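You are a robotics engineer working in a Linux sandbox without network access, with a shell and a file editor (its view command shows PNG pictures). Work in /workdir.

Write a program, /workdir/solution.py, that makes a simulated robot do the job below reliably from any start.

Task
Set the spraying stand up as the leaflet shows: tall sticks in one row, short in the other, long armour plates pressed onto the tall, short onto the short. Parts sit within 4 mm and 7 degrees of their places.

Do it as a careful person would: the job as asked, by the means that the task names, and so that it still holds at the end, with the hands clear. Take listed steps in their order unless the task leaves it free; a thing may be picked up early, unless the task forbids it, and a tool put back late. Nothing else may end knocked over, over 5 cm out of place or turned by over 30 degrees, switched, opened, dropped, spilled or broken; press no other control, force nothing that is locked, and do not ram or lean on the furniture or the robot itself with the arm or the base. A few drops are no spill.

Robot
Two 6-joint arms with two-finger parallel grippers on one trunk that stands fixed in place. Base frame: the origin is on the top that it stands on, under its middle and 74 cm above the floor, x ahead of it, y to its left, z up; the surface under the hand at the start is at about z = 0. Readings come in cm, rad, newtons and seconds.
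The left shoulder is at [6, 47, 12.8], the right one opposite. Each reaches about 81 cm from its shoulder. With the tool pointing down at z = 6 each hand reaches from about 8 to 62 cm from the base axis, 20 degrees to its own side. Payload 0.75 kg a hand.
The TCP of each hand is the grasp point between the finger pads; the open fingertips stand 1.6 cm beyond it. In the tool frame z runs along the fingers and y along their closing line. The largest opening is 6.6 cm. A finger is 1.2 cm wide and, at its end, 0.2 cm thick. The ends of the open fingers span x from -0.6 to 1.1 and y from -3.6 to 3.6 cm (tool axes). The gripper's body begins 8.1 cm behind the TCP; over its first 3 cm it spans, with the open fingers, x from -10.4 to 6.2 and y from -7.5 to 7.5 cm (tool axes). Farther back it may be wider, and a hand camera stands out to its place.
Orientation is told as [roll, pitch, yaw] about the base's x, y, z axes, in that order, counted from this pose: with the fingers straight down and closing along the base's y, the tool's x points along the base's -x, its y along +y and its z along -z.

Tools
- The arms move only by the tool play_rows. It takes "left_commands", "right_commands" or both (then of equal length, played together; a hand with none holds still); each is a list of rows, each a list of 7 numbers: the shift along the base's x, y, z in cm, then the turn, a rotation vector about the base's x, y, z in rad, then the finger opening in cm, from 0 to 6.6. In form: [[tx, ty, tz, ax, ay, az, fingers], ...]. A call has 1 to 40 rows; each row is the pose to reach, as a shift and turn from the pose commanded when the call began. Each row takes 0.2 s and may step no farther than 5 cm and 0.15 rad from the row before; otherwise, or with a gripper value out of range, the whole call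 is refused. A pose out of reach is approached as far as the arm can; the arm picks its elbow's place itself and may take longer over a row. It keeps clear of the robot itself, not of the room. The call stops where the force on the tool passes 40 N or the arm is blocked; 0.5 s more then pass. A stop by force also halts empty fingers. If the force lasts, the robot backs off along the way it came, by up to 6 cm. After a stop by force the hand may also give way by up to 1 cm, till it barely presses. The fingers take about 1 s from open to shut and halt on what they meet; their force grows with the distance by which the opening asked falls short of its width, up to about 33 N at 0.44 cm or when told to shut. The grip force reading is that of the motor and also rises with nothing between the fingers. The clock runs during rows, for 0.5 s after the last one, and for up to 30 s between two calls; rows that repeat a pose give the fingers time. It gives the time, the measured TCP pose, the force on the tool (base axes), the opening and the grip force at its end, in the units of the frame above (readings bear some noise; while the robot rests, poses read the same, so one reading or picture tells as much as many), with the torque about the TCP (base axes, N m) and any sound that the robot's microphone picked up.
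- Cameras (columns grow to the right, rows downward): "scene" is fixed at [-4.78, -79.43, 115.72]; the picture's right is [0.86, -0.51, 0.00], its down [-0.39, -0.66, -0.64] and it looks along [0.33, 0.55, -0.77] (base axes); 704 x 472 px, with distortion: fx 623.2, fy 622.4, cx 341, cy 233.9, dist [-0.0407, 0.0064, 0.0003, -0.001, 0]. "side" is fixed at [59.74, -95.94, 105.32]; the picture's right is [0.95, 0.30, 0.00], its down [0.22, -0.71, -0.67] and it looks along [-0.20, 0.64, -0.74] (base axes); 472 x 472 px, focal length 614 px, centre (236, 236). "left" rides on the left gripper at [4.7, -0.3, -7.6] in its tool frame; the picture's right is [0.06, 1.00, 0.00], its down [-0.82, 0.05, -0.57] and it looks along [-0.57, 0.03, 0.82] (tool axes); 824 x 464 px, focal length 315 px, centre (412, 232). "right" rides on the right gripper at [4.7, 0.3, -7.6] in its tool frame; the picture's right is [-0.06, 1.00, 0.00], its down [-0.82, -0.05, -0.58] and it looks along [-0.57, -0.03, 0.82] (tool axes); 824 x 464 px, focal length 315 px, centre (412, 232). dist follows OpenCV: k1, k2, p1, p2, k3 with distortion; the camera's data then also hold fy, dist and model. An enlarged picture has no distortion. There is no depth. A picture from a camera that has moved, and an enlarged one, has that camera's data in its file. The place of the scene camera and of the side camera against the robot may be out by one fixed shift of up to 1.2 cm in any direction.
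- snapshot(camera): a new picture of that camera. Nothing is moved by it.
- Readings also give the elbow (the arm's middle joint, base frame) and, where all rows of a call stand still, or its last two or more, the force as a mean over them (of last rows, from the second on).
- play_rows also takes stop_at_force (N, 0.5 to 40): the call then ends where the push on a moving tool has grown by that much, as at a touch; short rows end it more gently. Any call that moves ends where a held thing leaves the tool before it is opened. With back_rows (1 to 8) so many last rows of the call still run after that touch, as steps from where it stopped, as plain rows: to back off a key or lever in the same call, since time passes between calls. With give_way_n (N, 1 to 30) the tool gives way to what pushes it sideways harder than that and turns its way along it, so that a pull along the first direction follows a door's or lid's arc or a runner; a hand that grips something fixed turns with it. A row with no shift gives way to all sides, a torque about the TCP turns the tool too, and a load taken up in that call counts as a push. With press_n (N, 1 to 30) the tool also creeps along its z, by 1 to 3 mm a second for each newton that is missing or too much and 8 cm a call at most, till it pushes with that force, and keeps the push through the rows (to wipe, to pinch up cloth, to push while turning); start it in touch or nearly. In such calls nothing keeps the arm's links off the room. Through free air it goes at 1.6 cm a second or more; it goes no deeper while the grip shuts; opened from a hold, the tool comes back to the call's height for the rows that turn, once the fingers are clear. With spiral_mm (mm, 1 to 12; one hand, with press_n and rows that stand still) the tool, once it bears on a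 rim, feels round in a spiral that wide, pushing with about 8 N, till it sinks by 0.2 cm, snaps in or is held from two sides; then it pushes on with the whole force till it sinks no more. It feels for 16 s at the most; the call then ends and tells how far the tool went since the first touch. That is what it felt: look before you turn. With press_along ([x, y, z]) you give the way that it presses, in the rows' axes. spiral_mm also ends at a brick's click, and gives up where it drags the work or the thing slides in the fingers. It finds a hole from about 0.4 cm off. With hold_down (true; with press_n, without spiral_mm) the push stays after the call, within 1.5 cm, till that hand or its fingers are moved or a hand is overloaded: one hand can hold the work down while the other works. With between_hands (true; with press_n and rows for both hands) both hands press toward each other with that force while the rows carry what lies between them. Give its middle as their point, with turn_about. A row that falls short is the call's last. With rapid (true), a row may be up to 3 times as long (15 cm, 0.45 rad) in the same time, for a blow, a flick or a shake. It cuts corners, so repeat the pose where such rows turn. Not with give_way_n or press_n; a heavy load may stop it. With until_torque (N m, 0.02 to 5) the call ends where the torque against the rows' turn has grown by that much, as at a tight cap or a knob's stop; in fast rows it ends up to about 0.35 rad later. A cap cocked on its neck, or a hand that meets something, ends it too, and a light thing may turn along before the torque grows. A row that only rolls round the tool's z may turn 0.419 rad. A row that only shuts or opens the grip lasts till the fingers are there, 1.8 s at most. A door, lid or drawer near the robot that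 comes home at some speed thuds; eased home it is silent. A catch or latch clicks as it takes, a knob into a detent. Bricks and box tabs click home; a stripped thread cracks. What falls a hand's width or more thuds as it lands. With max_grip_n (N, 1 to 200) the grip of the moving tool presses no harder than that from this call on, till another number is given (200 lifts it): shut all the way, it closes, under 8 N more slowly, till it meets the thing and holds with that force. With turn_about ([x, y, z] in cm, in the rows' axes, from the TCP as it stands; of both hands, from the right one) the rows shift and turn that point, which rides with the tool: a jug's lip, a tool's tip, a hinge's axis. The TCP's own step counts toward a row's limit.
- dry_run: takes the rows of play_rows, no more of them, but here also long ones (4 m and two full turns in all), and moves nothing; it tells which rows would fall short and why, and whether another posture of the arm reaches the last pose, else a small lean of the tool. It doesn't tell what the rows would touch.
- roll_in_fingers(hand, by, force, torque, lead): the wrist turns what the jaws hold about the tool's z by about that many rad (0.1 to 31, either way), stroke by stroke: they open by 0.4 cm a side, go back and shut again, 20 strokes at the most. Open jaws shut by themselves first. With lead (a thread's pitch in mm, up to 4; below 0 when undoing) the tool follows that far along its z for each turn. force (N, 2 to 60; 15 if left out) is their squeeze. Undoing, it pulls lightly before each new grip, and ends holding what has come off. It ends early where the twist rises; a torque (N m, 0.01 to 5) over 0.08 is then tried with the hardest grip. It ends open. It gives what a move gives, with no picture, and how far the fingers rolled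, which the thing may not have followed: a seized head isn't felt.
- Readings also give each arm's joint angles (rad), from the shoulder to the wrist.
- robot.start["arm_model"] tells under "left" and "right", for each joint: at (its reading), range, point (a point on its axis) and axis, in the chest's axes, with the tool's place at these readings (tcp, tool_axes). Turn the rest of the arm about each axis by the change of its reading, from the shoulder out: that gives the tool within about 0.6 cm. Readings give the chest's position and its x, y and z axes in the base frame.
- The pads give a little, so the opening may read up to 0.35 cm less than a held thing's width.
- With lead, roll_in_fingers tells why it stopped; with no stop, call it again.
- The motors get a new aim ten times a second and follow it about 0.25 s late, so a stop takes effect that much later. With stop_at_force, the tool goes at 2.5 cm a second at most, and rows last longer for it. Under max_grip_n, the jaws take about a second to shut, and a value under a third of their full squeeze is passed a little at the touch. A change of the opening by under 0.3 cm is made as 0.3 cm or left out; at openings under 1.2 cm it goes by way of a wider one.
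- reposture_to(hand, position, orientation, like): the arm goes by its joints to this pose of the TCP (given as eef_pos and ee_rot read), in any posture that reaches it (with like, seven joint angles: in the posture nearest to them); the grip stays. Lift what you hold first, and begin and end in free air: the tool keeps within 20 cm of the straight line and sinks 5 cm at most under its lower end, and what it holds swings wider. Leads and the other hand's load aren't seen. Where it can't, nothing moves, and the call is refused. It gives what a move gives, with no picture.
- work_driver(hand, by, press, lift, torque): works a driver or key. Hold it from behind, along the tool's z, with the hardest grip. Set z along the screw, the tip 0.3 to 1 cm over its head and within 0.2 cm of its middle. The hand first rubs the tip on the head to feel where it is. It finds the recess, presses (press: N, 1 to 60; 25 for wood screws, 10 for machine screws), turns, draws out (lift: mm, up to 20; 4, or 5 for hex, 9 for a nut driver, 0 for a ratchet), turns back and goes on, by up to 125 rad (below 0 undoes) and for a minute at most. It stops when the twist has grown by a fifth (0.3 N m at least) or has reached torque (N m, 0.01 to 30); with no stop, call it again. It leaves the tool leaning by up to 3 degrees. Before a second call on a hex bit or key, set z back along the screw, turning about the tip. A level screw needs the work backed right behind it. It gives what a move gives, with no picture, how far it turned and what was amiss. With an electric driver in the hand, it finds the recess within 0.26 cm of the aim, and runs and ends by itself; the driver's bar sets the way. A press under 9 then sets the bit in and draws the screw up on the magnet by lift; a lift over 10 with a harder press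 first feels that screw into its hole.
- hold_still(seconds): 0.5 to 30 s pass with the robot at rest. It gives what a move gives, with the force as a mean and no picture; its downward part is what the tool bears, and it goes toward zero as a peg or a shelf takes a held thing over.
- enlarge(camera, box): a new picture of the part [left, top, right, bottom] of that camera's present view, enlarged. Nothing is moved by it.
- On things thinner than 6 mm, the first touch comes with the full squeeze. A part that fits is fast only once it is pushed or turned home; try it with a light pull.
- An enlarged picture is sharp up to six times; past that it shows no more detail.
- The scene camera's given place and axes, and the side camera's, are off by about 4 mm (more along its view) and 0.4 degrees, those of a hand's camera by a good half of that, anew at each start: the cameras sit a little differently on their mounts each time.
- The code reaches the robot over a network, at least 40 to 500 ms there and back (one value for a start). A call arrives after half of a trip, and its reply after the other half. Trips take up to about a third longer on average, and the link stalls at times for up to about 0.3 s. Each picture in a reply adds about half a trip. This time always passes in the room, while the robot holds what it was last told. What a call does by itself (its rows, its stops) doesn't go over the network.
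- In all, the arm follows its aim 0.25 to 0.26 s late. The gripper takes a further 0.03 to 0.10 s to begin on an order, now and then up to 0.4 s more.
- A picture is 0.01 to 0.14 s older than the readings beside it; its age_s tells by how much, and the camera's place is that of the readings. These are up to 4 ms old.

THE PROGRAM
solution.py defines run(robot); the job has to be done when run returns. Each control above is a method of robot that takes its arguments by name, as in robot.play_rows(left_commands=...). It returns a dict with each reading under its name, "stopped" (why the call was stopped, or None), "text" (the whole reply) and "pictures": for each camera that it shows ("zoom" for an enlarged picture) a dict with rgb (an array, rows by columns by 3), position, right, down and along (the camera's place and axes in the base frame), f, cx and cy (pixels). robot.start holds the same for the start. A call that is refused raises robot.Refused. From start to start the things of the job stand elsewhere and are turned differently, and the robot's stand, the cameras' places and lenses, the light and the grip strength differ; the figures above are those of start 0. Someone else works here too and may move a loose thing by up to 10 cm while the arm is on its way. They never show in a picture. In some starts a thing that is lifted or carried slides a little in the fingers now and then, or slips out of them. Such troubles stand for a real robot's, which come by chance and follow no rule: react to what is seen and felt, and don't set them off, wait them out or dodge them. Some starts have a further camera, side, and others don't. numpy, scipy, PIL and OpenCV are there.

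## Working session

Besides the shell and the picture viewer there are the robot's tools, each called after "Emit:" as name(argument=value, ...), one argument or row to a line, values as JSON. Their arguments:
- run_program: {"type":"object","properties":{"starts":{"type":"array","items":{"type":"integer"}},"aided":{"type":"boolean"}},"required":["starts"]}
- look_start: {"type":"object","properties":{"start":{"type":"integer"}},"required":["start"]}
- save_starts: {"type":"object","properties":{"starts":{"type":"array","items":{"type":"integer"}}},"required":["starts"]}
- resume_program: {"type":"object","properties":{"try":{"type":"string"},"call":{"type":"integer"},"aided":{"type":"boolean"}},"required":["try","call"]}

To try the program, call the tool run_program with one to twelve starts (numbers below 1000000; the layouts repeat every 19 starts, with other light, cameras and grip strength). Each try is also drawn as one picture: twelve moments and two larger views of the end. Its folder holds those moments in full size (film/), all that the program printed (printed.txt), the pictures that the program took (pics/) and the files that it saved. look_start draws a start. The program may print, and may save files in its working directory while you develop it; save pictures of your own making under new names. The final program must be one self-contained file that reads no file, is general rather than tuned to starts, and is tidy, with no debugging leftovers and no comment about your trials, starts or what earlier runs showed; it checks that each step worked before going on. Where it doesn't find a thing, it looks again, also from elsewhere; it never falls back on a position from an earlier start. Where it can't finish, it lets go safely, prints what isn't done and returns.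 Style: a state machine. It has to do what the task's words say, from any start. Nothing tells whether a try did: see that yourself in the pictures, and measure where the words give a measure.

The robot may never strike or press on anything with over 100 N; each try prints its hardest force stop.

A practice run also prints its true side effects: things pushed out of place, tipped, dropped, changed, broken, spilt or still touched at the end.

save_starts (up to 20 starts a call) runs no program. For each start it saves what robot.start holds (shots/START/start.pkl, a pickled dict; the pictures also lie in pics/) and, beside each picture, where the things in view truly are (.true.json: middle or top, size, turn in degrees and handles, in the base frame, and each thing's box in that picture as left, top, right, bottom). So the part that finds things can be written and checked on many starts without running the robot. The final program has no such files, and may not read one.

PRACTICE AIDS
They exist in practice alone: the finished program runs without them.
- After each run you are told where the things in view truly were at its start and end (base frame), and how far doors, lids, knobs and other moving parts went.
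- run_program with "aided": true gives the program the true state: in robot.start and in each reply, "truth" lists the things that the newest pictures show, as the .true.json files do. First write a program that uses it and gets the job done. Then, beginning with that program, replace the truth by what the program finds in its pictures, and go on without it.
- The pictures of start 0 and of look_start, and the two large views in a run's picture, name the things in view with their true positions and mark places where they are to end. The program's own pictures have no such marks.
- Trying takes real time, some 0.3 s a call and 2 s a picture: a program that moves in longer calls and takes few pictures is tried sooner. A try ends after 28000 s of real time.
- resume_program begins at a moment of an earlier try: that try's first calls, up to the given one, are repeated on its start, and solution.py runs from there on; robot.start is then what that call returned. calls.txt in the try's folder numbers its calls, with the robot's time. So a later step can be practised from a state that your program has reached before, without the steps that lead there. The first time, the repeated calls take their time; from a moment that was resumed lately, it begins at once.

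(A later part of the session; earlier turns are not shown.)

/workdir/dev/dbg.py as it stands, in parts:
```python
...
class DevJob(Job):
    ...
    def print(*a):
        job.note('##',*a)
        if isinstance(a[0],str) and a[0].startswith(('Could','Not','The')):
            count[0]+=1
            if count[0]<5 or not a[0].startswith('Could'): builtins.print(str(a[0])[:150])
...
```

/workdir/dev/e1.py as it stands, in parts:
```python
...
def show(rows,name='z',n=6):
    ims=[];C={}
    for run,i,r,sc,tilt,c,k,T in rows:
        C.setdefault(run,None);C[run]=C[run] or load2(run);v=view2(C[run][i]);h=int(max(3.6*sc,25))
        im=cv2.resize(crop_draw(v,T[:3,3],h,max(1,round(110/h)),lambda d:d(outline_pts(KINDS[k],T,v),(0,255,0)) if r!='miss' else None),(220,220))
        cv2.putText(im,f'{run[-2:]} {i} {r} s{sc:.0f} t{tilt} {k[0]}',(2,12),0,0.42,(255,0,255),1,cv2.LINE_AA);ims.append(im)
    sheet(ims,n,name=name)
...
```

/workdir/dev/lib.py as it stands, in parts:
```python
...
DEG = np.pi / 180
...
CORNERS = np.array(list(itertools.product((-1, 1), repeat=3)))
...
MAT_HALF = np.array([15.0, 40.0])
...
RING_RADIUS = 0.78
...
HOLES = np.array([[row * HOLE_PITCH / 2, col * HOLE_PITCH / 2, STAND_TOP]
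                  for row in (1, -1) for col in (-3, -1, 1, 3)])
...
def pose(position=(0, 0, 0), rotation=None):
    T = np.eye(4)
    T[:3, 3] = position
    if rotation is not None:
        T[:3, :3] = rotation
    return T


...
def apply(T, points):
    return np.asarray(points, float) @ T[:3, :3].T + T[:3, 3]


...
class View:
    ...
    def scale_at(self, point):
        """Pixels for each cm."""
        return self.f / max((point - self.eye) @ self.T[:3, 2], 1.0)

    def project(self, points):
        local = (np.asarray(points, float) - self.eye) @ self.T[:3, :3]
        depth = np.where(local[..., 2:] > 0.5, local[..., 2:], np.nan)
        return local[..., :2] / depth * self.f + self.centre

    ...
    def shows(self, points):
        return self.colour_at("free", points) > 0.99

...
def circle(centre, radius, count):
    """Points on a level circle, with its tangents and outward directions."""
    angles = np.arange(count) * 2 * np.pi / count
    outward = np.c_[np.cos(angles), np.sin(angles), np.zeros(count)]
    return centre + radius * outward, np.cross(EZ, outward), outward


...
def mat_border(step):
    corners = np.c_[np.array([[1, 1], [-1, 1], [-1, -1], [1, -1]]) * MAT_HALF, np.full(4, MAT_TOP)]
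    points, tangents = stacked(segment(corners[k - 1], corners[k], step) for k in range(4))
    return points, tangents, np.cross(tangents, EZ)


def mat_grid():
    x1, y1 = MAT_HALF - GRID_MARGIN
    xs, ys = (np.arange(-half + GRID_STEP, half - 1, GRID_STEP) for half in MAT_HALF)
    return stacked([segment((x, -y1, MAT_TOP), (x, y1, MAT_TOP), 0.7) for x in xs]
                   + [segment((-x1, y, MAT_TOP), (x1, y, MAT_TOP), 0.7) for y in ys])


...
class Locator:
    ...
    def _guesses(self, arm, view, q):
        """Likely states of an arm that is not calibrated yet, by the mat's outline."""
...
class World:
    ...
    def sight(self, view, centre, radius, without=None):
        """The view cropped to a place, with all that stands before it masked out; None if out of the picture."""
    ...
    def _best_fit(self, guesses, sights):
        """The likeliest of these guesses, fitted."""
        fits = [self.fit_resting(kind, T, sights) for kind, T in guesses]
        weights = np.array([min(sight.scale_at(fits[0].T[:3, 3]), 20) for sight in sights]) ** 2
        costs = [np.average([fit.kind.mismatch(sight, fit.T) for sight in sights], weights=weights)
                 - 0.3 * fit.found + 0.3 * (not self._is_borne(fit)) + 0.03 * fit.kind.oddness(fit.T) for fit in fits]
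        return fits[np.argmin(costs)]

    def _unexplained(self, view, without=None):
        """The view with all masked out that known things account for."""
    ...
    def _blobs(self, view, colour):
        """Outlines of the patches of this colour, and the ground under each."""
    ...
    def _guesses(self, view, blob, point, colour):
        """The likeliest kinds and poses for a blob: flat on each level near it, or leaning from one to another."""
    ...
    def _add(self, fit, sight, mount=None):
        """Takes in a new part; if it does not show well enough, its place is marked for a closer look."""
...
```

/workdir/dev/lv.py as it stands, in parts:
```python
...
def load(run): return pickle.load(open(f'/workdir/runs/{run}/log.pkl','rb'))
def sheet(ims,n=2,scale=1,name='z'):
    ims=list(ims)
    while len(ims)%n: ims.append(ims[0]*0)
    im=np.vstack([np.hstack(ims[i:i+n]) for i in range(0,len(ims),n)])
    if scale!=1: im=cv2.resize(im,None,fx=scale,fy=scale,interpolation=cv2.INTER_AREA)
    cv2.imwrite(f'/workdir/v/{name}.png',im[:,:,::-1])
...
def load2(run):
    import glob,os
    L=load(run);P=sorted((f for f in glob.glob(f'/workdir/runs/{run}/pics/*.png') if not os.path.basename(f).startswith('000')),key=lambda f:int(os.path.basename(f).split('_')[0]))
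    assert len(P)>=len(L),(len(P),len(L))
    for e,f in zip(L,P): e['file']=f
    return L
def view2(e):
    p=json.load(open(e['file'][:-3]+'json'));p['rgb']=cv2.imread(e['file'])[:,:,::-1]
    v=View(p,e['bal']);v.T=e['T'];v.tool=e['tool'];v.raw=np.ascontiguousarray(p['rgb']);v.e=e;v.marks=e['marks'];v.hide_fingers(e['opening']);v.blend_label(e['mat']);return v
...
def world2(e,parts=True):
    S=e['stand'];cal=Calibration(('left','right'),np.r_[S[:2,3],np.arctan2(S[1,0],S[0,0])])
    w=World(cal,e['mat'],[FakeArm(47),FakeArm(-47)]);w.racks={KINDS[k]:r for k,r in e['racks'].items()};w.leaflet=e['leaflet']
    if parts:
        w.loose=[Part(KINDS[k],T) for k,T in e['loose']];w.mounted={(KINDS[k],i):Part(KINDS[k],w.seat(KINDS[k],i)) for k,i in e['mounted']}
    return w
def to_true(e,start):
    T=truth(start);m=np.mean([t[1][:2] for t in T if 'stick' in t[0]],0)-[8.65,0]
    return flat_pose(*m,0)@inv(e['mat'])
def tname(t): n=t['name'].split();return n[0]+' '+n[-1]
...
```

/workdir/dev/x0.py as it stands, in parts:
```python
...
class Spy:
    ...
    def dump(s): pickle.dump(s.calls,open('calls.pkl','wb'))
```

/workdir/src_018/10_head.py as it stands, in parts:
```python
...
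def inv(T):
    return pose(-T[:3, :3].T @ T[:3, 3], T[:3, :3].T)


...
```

View /workdir/v/z.png

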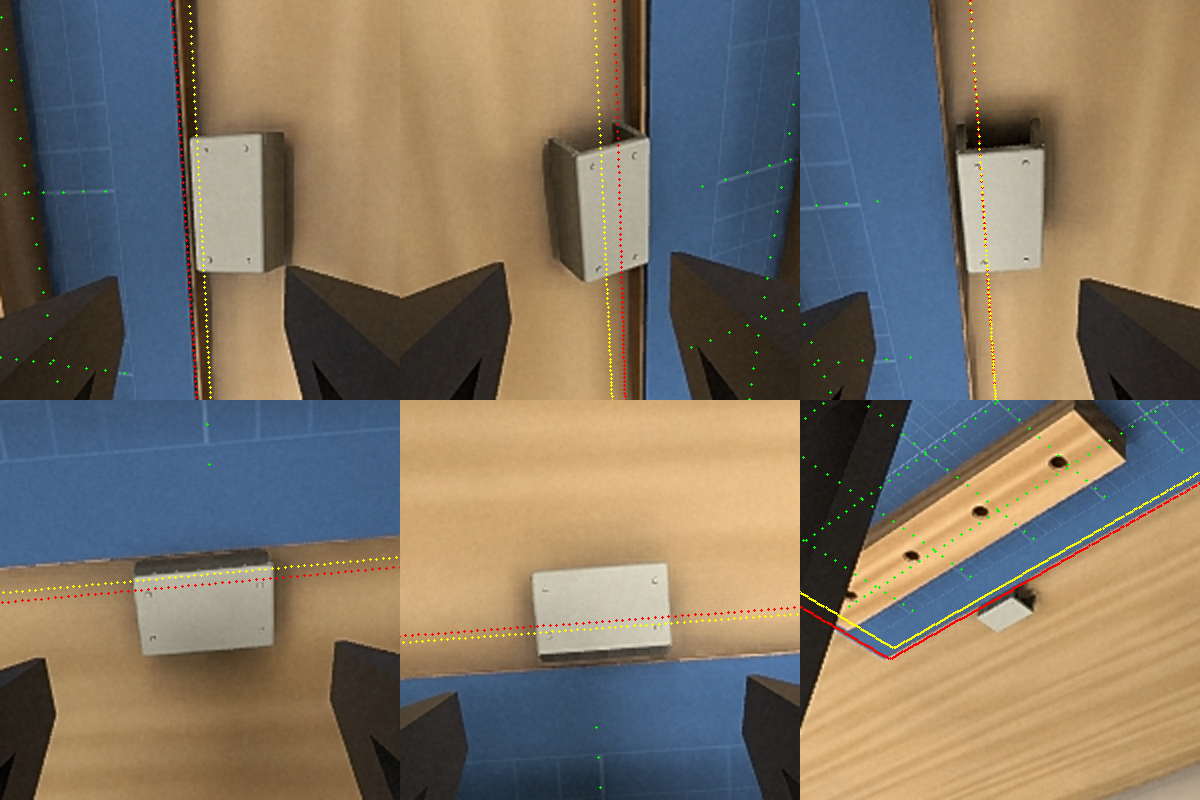

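```bash
cd /workdir/dev; python3 - <<'EOF'
from lv import *
import glob
L=load('030_start79')
for i in range(126,141):
    e=L[i];d=e['x']-L[i-1]['x'];r=e['x'][30:]
    print(i,e['state'][:5],e['marks'],'q',e['q'],'off',r[:6]/DEG,'play',r[12:18]/DEG,'base',r[18:21])
for d in sorted(glob.glob('/workdir/runs/0[23][089]_*')):
    try: L=pickle.load(open(d+'/log.pkl','rb'))
    except: continue
    m=[(i,e['state'][:2],e['marks']) for i,e in enumerate(L) if e['marks']<70]
    print(d[-11:],len(L),len(m),' '.join(f'{i}{s}{k}' for i,s,k in m[:14]))
EOF
```

```text
126 ALIGN 206 q [ 0.96  0.82  0.79  0.27  1.17 -0.62] off [-0.07 -0.45  1.13  1.87 -0.55 -4.48] play [ 0.   -0.02 -0.01  0.   -0.02  0.1 ] base [1.16 1.08 0.12]
127 ALIGN 194 q [ 0.96  0.82  0.8   0.27  1.15 -0.62] off [-0.06 -0.45  1.14  1.87 -0.55 -4.48] play [ 0.01 -0.03 -0.02 -0.   -0.02  0.11] base [1.16 1.09 0.13]
128 CHECK 255 q [ 0.93  0.71  0.86  0.28  1.21 -0.63] off [-0.07 -0.45  1.14  1.87 -0.55 -4.48] play [-0.02 -0.03 -0.02 -0.01  0.01  0.1 ] base [1.16 1.09 0.13]
129 APPRO 199 q [0.2  0.99 0.58 0.3  2.   1.95] off [-0.06 -0.46  1.19  1.88 -0.56 -4.47] play [-0.05  0.06  0.02 -0.01 -0.03  0.01] base [1.17 1.08 0.11]
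130 GRIP 168 q [0.2  0.88 0.9  0.31 1.76 1.89] off [-0.06 -0.46  1.22  1.88 -0.57 -4.47] play [-0.05  0.08  0.02  0.01 -0.05  0.01] base [1.17 1.08 0.11]
131 RECOV 111 q [0.19 0.85 0.84 0.31 1.79 1.9 ] off [-0.06 -0.47  1.21  1.88 -0.56 -4.48] play [-0.02  0.05 -0.04 -0.07 -0.16 -0.24] base [1.17 1.07 0.1 ]
132 APPRO 0 q [ 0.24  1.08  0.43  0.23  2.08 -1.15] off [-0.06 -0.47  1.21  1.88 -0.56 -4.48] play [-0.  0. -0. -0. -0. -0.] base [1.17 1.07 0.1 ]
133 RECOV 0 q [ 0.24  1.08  0.43  0.23  2.08 -1.15] off [-0.06 -0.47  1.21  1.88 -0.56 -4.48] play [-0.  0. -0. -0. -0. -0.] base [1.17 1.07 0.1 ]
134 SEARC 95 q [ 0.46  0.25  1.43 -0.02  1.58  0.55] off [-0.07 -0.49  1.21  1.88 -0.54 -4.49] play [ 0.01 -0.    0.09  0.02  0.29 -0.07] base [1.17 1.08 0.09]
135 APPRO 55 q [ 0.51  0.58  1.26 -0.29  1.45  2.22] off [-0.07 -0.47  1.22  1.89 -0.55 -4.49] play [ 0.01  0.04  0.02  0.01  0.02 -0.15] base [1.17 1.08 0.1 ]
136 RECOV 57 q [ 0.51  0.58  1.26 -0.29  1.45  2.22] off [-0.07 -0.46  1.23  1.89 -0.56 -4.5 ] play [ 0.01  0.06  0.03 -0.    0.01 -0.22] base [1.17 1.08 0.11]
137 SEARC 202 q [ 0.95  0.47  1.1  -0.02  1.58  1.63] off [-0.08 -0.43  1.21  1.88 -0.58 -4.52] play [-0.08  0.   -0.05 -0.27 -0.12 -0.39] base [1.17 1.08 0.12]
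138 APPRO 0 q [ 0.35  0.5   1.38 -0.01  1.28  0.44] off [-0.08 -0.43  1.21  1.88 -0.58 -4.52] play [-0.    0.   -0.   -0.02 -0.   -0.  ] base [1.17 1.08 0.12]
139 APPRO 54 q [ 0.52  0.2   1.97 -0.5   0.61 -2.21] off [-0.09 -0.4   1.29  1.89 -0.63 -4.54] play [ 0.14 -0.    0.1   0.07  0.08 -0.15] base [1.16 1.09 0.14]
140 APPRO 58 q [ 0.49  0.6   1.22 -0.24  1.47  2.17] off [-0.09 -0.38  1.3   1.89 -0.64 -4.54] play [ 0.    0.04  0.02  0.    0.02 -0.13] base [1.16 1.09 0.14]
028_start52 120 0 
028_start53 140 5 14CA29 20AP59 22CA44 49AP62 50GR41
028_start54 125 2 18CA30 25CA67
028_start55 143 11 20AP57 21GR58 22CA32 28AP53 29GR60 30CA47 80GR53 81CA54 130AP67 131GR40 132CA41
028_start56 155 6 14CA61 47AP63 48GR31 49CA59 64GR64 65CA64
028_start57 146 17 15AL62 16AL38 17AL33 18IN66 21GR69 22CA47 44GR45 45CA55 74AP30 75GR33 76CA38 86GR38 87CA47 136AP34
028_start58 144 5 21AP61 23CA53 81GR52 82CA57 89GR68
028_start59 157 12 21AP61 23CA53 67AP0 68AP0 69GR0 70CA0 111AP0 112GR0 113CA0 125GR47 137GR54 138CA48
028_start60 143 6 81GR55 82CA50 130AP56 131AP54 132GR52 133CA56
028_start61 137 8 21CA61 62GR63 68AP62 69GR40 70CA57 114AP46 115GR31 116CA40
028_start62 143 7 14CA61 56AP39 57GR0 58CA43 135AP40 136GR32 137CA38
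028_start63 135 1 15CA62
029_start64 667 5 77CA49 90GR48 91CA51 304SE0 330SE0
029_start65 161 12 13GR65 14CA32 21AP53 22GR67 23CA48 57AP67 58GR39 59CA39 68AP34 69GR33 70CA36 80GR63
029_start66 119 17 12AP48 13GR40 19CA60 65CA47 71AL25 72AL51 73AL51 76AP46 77GR26 78CA50 84AL0 85AL26 86AL25 100SE46
029_start67 490 8 46CA68 70AP0 71AP0 72GR0 73CA0 84CA66 245SE46 391AL69
029_start68 688 15 21CA64 43AP54 44GR45 45CA48 49AP27 50GR0 51CA27 76CA61 115GR68 116CA66 165AP0 166GR26 167RE52 218GR56
029_start69 178 20 14CA62 48AP59 49GR0 50CA34 54AP27 55GR0 56CA0 114AP61 115GR53 116CA49 129RE0 134AP48 135GR38 136RE49
029_start70 681 6 14SE42 59AP45 60GR37 61CA43 165RE42 170SE0
029_start71 194 4 22CA65 51GR67 68GR65 69CA65
029_start72 108 11 20AP61 22CA46 53AP61 54AP28 55GR0 56CA31 67AP65 68GR27 93AL0 94AL0 95IN37
029_start73 84 4 13AP66 14GR63 15CA28 22CA65
029_start74 63 10 19AP60 20GR58 21CA37 27AP55 28GR62 29CA46 46AL37 47AL47 48AL44 49IN61
029_start75 668 17 23CA61 45AP0 46GR26 47CA0 137SE0 139SE58 186SE54 208SE51 291SE27 460SE33 461RE35 472SE37 537SE52 578SE0
030_start76 157 17 15AL61 16AL52 17AL48 21GR69 22CA46 43GR50 44CA60 66SE56 72AP29 73GR32 74CA38 99GR51 100CA46 148AP37
030_start77 153 4 19AP69 21CA53 49GR63 78GR66
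030_start78 135 9 19AP68 21CA60 60AP63 104AP0 105GR0 106CA0 118GR65 124GR53 125CA46
030_start79 141 11 13GR68 27CA60 63GR65 81CA65 132AP0 133RE0 135AP55 136RE57 138AP0 139AP54 140AP58
030_start80 138 8 19AP63 20GR47 21CA45 65AP69 72GR40 114AP48 115GR34 116CA42
030_start81 147 11 14CA55 22CA65 59AP0 60GR0 61CA35 70AP54 71GR38 72CA41 139AP41 140GR34 141CA40
030_start82 163 5 16CA54 54CA65 76AL0 77AL0 78IN0
030_start83 155 7 22CA69 63AP59 64GR0 65CA0 136AP52 137GR32 138CA27
030_start84 153 8 20AP67 22CA59 56AP45 57GR33 58CA34 67AP34 68GR28 69CA30
030_start85 95 0 
030_start86 154 5 22CA64 46CA58 67AP0 68GR0 69CA0
030_start87 161 11 13GR55 14CA52 44AP61 45GR51 47AP43 48GR36 79CA63 120AP47 121GR46 122CA53 138GR63
```

```bash
cd /workdir/dev; python3 - <<'EOF'
from lv import *
C=pickle.load(open('/workdir/runs/030_start79/calls.pkl','rb'))
for i in (548,550,551,553,554,555,556,557,559,566,572):
    T=C[i][2]['truth'];print(i,[(t['name'][0]+t['name'].split()[-1][0],t['centre'][:2],t['yaw']) for t in T if 'tall' in t['name']][:4], [t['name'] for t in T if 'stick' not in t['name'] and 'plate' not in t['name']])
L=load('030_start79')
for i in (128,129,134,137): print(L[i]['stand'][:2,3],np.arctan2(L[i]['stand'][1,0],L[i]['stand'][0,0])/DEG)
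EOF
cat > q5.py <<'EOF'
from lv import *
ims=[]
for a in sys.argv[1:]:
    run,i=a.split(':');run=run.replace('_','_start');L=load2(run);e=L[int(i)];v=view2(e);im=(255*(v.raw/255)**0.8).astype(np.uint8)
    def dots(P,c):
        for p in v.project(P):
            if np.isfinite(p).all() and abs(p).max()<2000: cv2.circle(im,tuple(p.round().astype(int)),1,c,-1)
    dots(apply(e['mat'],mat_border(.5)[0]),(255,0,0));dots(apply(e['mat'],mat_grid()[0]),(0,255,0))
    for h in apply(e['stand'],HOLES): dots(circle(h,RING_RADIUS,12)[0],(255,0,255))
    cv2.putText(im,f"{a} {e['state']} {e['marks']}",(5,450),0,0.6,(255,255,255),2);ims.append(im)
sheet(ims,2,0.85)
EOF
python3 q5.py 030_79:137 030_79:134 030_78:104 030_86:67 030_82:77 028_59:68
```

```text
548 [('ts', [44.1, -8.1], -161.0), ('ts', [44.1, 8.1], -89.0), ('ts', [44.1, 2.7], -91.0), ('ts', [44.1, -2.8], -125.0)] []
550 [('ts', [44.1, -8.1], -161.0), ('ts', [44.1, 8.1], -89.0), ('ts', [44.1, 2.7], -91.0), ('ts', [44.1, -2.8], -125.0)] []
551 [('ts', [44.1, -8.1], -161.0), ('ts', [44.1, 8.1], -89.0), ('ts', [44.1, 2.7], -91.0), ('ts', [44.1, -2.8], -125.0)] []
553 [('ts', [44.1, -8.1], -161.0), ('ts', [44.1, 8.1], -89.0), ('ts', [44.1, 2.7], -91.0), ('ts', [44.1, -2.8], -125.0)] []
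554 [('ts', [44.1, -8.1], -161.0), ('ts', [44.1, 8.1], -89.0), ('ts', [44.1, 2.7], -91.0), ('ts', [44.1, -2.8], -125.0)] []
555 [('ts', [44.1, -8.1], -161.0), ('ts', [44.1, 8.1], -89.0), ('ts', [44.1, 2.7], -91.0), ('ts', [44.1, -2.8], -125.0)] []
556 [('ts', [43.8, -8.1], -161.0), ('ts', [43.8, 8.1], -89.0), ('ts', [43.8, 2.7], -91.0), ('ts', [43.8, -2.8], -125.0)] []
557 [('ts', [43.8, -8.1], -161.0), ('ts', [43.8, 8.1], -89.0), ('ts', [43.8, 2.7], -91.0), ('ts', [43.8, -2.8], -125.0)] []
559 [('ts', [43.8, -8.1], -161.0), ('ts', [43.8, 8.1], -89.0), ('ts', [43.8, 2.7], -91.0), ('ts', [43.8, -2.8], -125.0)] []
566 [('ts', [43.8, -8.1], -161.0), ('ts', [43.8, 8.1], -89.0), ('ts', [43.8, 2.7], -91.0), ('ts', [43.8, -2.8], -125.0)] []
572 [('ts', [43.8, -8.1], -161.0), ('ts', [43.8, 8.1], -89.0), ('ts', [43.8, 2.7], -91.0), ('ts', [43.8, -2.8], -125.0)] []
[42.02  1.58] 0.7264754586951998
[42.02  1.58] 0.728277384479954
[42.01  1.56] 0.6885609381046351
[41.99  1.56] 0.6881762263295769
```

View /workdir/v/z.png

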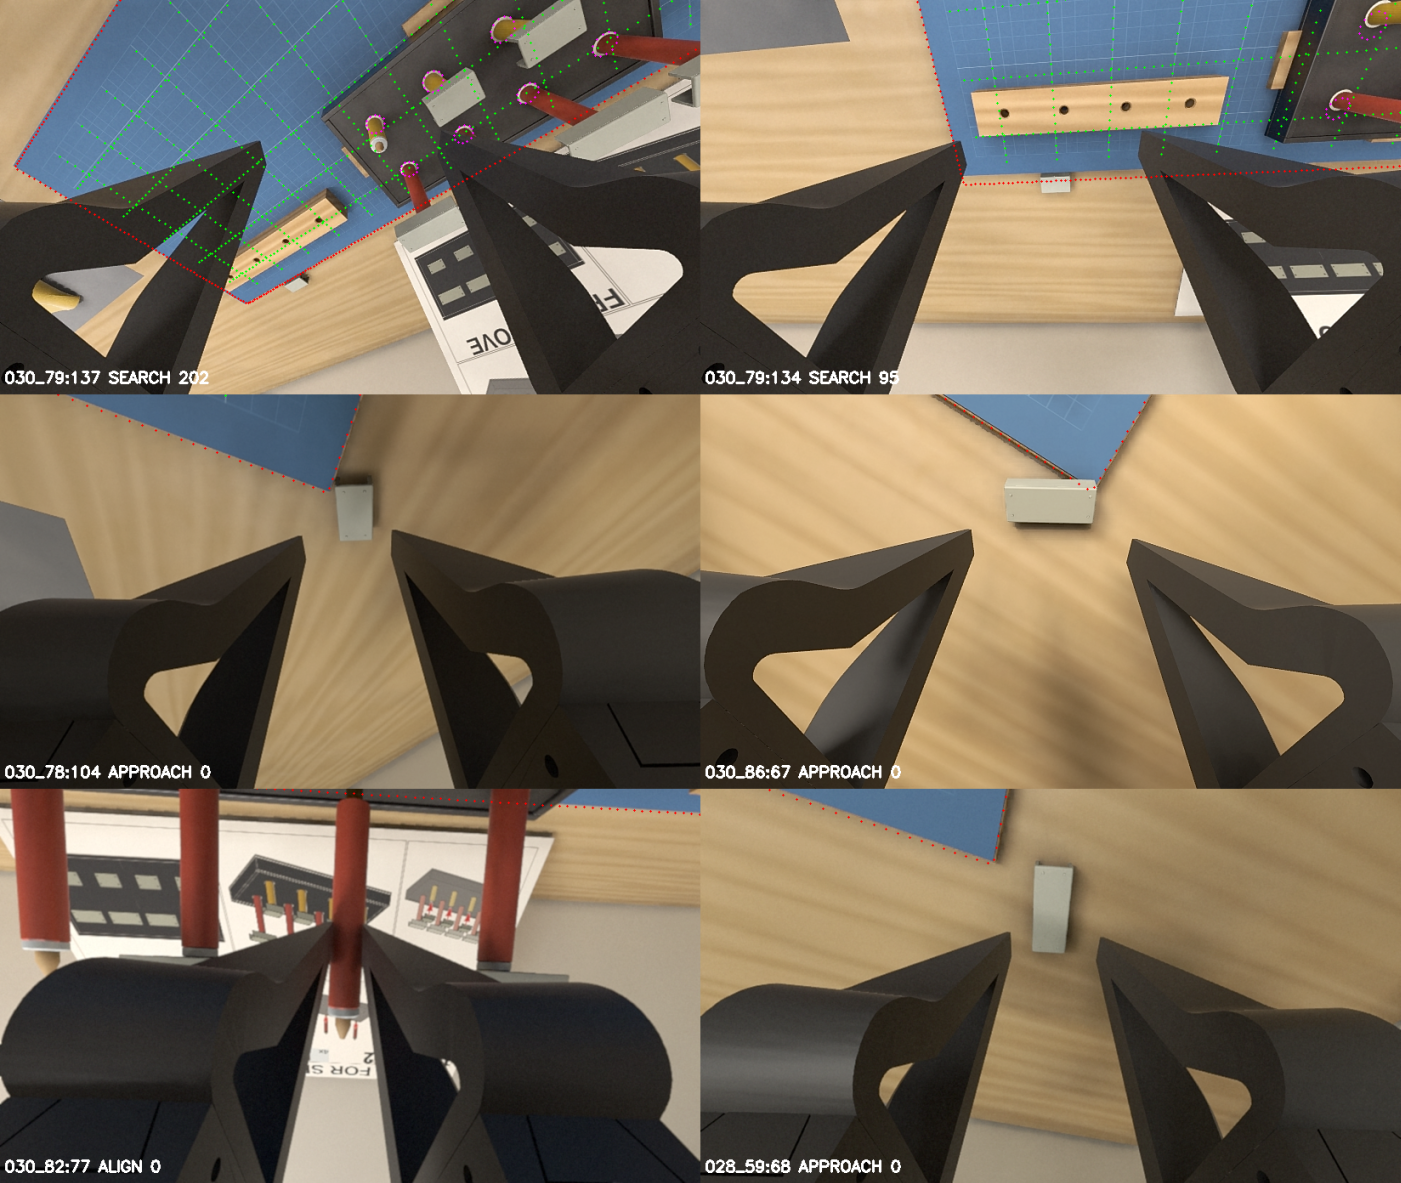

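```bash
cd /workdir/dev; cat e1.py; ls e*.py; sed -n 1,40p ../src/20_kin.py
```

```text
from lv import *
import multiprocessing as mp,collections
# fresh detection of plates in single views vs truth
RUNS=[(f'018_start{n}',n) for n in (21,22,24,25,26,27,28,29,30,33,35,36)]
def one(a):
    run,st,i,e=a;v=view2(e);w=world2(e);W=to_true(e,st);out=[]
    w.loose=[p for p in w.loose if isinstance(p.kind,Stick)]
    T=[t for t in (e['truth'] or []) if 'plate' in t['name'] and t['centre'][2]<5]
    w._cover=lambda v:None;w.scan(v);got=[p for p in w.loose if isinstance(p.kind,Plate)];used=set()
    for t in T:
        c=apply(inv(W),t['centre']);sc=v.scale_at(c)
        near=[p for p in got if np.linalg.norm(p.centre-c)<1.2]
        s=w.sight(v,c,3.0);vis=s is not None and s.shows(c+CORNERS*[1.6,1.6,.6]).mean()>.99
        if near:
            p=near[0];used.add(p);tilt=np.degrees(np.arccos(p.T[2,2]));yaw=np.degrees(np.arctan2(p.T[1,0],p.T[0,0]))
            r='kind' if p.kind.name!=tname(t) else 'att' if abs(tilt-t['tilt'])>15 else 'pose' if abs((yaw-t['yaw']+90)%180-90)>6 or np.linalg.norm(p.centre-c)>.5 else 'ok'
            if r=='ok' and t['tilt']==90: r='ok+' if np.sin(np.arctan2(p.T[1,2],p.T[0,2])-np.radians(t['yaw']))>0 else 'ok-'
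            out.append((run,i,r,sc,t['tilt'],tuple(t['centre']),p.kind.name,p.T))
        elif vis and sc>6: out.append((run,i,'miss',sc,t['tilt'],tuple(t['centre']),tname(t),pose(c)))
    for p in got:
        if p not in used and not any(np.linalg.norm(apply(W,p.centre)-t[1])<1.2 for t in truth(st)): out.append((run,i,'phantom',v.scale_at(p.centre),-1,tuple(p.centre.round(1)),p.kind.name,p.T))
    return out
def show(rows,name='z',n=6):
    ims=[];C={}
    for run,i,r,sc,tilt,c,k,T in rows:
        C.setdefault(run,None);C[run]=C[run] or load2(run);v=view2(C[run][i]);h=int(max(3.6*sc,25))
        im=cv2.resize(crop_draw(v,T[:3,3],h,max(1,round(110/h)),lambda d:d(outline_pts(KINDS[k],T,v),(0,255,0)) if r!='miss' else None),(220,220))
        cv2.putText(im,f'{run[-2:]} {i} {r} s{sc:.0f} t{tilt} {k[0]}',(2,12),0,0.42,(255,0,255),1,cv2.LINE_AA);ims.append(im)
    sheet(ims,n,name=name)
if __name__=='__main__':
    jobs=[]
    for run,st in RUNS:
        L=load2(run);jobs+=[(run,st,i,e) for i,e in enumerate(L) if e['marks'] and not e['hold'] and i>=12 and i%2 and e['truth'] is not None]
    with mp.Pool(2) as P: R=sum(P.map(one,jobs,8),[])
    pickle.dump(R,open('/workdir/v/e1.pkl','wb'))
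    for lo,hi in((6,9),(9,14),(14,99)):
        for name,f in(('flat',lambda t:t==0),('tilt',lambda t:0<t<60),('side',lambda t:t>=60),('ph',lambda t:t<0)):
            print(lo,hi,name,dict(collections.Counter(r[2][:2] if r[2][:2]=='ok' else r[2] for r in R if lo<=r[3]<hi and f(r[4]))))
    S=collections.defaultdict(collections.Counter)
    for r in R:
        if r[2] in('ok+','ok-'): S[r[0][-2:],r[5]][r[2]]+=1
    print({k:(v['ok+'],v['ok-']) for k,v in S.items()})
e1.py
e2.py
e3.py
e4.py
ed.py
ed1.py
# -------------------------------------------------------------- kinematics

class Kinematics:
    """Forward and inverse kinematics of one arm, for stacks of postures."""
    MOVING = [0, 1, 3, 4, 5, 6]

    def __init__(self, model, chest):
        self.q0 = np.array(model["at"])[self.MOVING]
        self.limits = np.array(model["range"])[self.MOVING]
        self.points = np.array(model["point"])[self.MOVING] + chest
        self.axes = unit(np.array(model["axis"])[self.MOVING])
        self.tool = pose(np.array(model["tcp"]) + chest, orthonormal(model["tool_axes"]))
        self.cross = np.array([np.cross(np.eye(3), axis) for axis in self.axes])
        self.shoulder, elbow, wrist = self.points[[1, 2, 4]]
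        self.wrist_in_tool = apply(inv(self.tool), wrist)
        outward = unit((wrist - self.shoulder) * [1, 1, 0])
        bones = np.array([elbow - self.shoulder, wrist - elbow])
        self.lengths = np.linalg.norm(bones, axis=1)
        upper, fore = np.arctan2(bones[:, 2], bones @ outward)
        self.angles0 = np.array([np.arctan2(outward[1], outward[0]), upper, fore - upper])
        self.signs = np.sign([self.axes[0, 2], *(self.axes[1:3] @ np.cross(outward, EZ))])
        self.bend0 = angle_about(self.axes[4], self.axes[3], self.axes[5])

    def _turn(self, joint, angle):
        K, angle = self.cross[joint], np.asarray(angle)[..., None, None]
        return np.eye(3) + np.sin(angle) * K + (1 - np.cos(angle)) * (K @ K)

    def chain(self, q):
        """Tool poses, and a point and the axis of every joint."""
        q = np.asarray(q, float)
        R = np.broadcast_to(np.eye(3), q.shape[:-1] + (3, 3))
        t = np.zeros(q.shape[:-1] + (3,))
        points, axes = [], []
        for j in range(6):
            points.append(R @ self.points[j] + t)
            axes.append(R @ self.axes[j])
            R = R @ self._turn(j, q[..., j] - self.q0[j])
            t = points[-1] - R @ self.points[j]
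        T = np.zeros(q.shape[:-1] + (4, 4))
        T[..., :3, :3], T[..., :3, 3], T[..., 3, 3] = R, t, 1
```

```bash
cd /workdir/dev; cat > e5.py <<'EOF'
from lv import *
import multiprocessing as mp,collections,e1
RUNS=[(f'028_start{n}',n) for n in range(52,64)]+[(f'030_start{n}',n) for n in range(76,88) if n!=85]+[(f'018_start{n}',n) for n in (21,22,24,25,26,27,28,29,30,33,35,36)]
def one(a):
    run,st,i,e,t=a;v=view2(e);w=world2(e);W=to_true(e,st);c=apply(inv(W),t['centre']);sc=v.scale_at(c)
    w.loose=[p for p in w.loose if np.linalg.norm(p.centre-c)>1.5];rest=w._unexplained(v)
    for blob,point in w._blobs(rest,'grey'):
        if np.linalg.norm(point-c)<2:
            G=w._guesses(rest,blob,point,'grey');s=w.sight(v,point,3.0)
            if G and s is not None:
                f=w._best_fit(G,[s]);n=len(w.loose);w._add(f,s)
                if len(w.loose)==n: return (run,i,'vague',sc,t['tilt'],tuple(t['centre']),f.kind.name,f.T)
                T=W@f.T;tilt=np.degrees(np.arccos(min(T[2,2],1)));yaw=np.degrees(np.arctan2(T[1,0],T[0,0]))
                r='kind' if f.kind.name!=tname(t) else 'att' if abs(tilt-t['tilt'])>12 else 'pose' if abs((yaw-t['yaw']+90)%180-90)>6 or np.linalg.norm(f.T[:3,3]-c)>.45 else 'ok'
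                return (run,i,r,sc,t['tilt'],tuple(t['centre']),f.kind.name,f.T)
    return (run,i,'miss',sc,t['tilt'],tuple(t['centre']),tname(t),pose(c))
if __name__=='__main__':
    try: jobs=pickle.load(open('/workdir/v/e5jobs.pkl','rb'))
    except FileNotFoundError:
        jobs=[]
        for run,st in RUNS:
            L=load2(run);seen=collections.Counter()
            for i,e in enumerate(L):
                if e['hold'] or i<3 or not e['truth'] or (run=='030_start79' and i>130): continue
                W=to_true(e,st);v=None
                for t in e['truth']:
                    if 'plate' not in t['name'] or t['centre'][2]>5: continue
                    c=apply(inv(W),t['centre']);hard=(np.abs(apply(inv(e['mat']),c))[:2]>MAT_HALF-1.5).any() or t['tilt']>0
                    z=(c-e['T'][:3,3])@e['T'][:3,2];key=(tuple(t['centre']),z<20)
                    if z<2 or z>36 or seen[key]>=(4 if hard else 1) or (not hard and z>20): continue
                    v=v or view2(e);w=world2(e);w.loose=[p for p in w.loose if np.linalg.norm(p.centre-c)>1.5];s=w.sight(v,c,3.0)
                    if s is not None and s.shows(c+CORNERS*[1.4,1.4,.6]).mean()>.99: jobs.append((run,st,i,e,t));seen[key]+=1
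        pickle.dump(jobs,open('/workdir/v/e5jobs.pkl','wb'))
    with mp.Pool(2) as P: R=P.map(one,jobs,8)
    pickle.dump(R,open('/workdir/v/e5.pkl','wb'))
    for lo,hi in((6,14),(14,99)):
        for name,f in(('mat',lambda r:r[4]==0 and r[5][2]>1.3),('table',lambda r:r[4]==0 and r[5][2]<1.3),('tilt',lambda r:0<r[4]<60),('side',lambda r:r[4]>=60)):
            print(lo,hi,name,dict(sorted(collections.Counter(r[2] for r in R if lo<=r[3]<hi and f(r)).items())))
EOF
time python3 e5.py
```

```text
6 14 mat {'kind': 2, 'miss': 8, 'ok': 52, 'vague': 6}
6 14 table {'miss': 3, 'ok': 32}
6 14 tilt {'miss': 3, 'ok': 23, 'vague': 9}
6 14 side {'att': 2, 'ok': 8, 'pose': 1}
14 99 mat {'kind': 1, 'ok': 340, 'pose': 3, 'vague': 10}
14 99 table {'att': 2, 'ok': 42, 'pose': 1, 'vague': 2}
14 99 tilt {'ok': 39, 'pose': 1, 'vague': 7}
14 99 side {'att': 2, 'miss': 4, 'ok': 43, 'vague': 6}
real	3m41.334s
user	5m11.836s
sys	0m1.253s
```

```bash
cd /workdir/dev; python3 - <<'EOF'
from lv import *
import e1
R=pickle.load(open('/workdir/v/e5.pkl','rb'))
B=[r for r in R if r[2]!='ok' and r[3]>14];print(len(B));e1.show(B[:42],n=7)
EOF
```

```text
39
```

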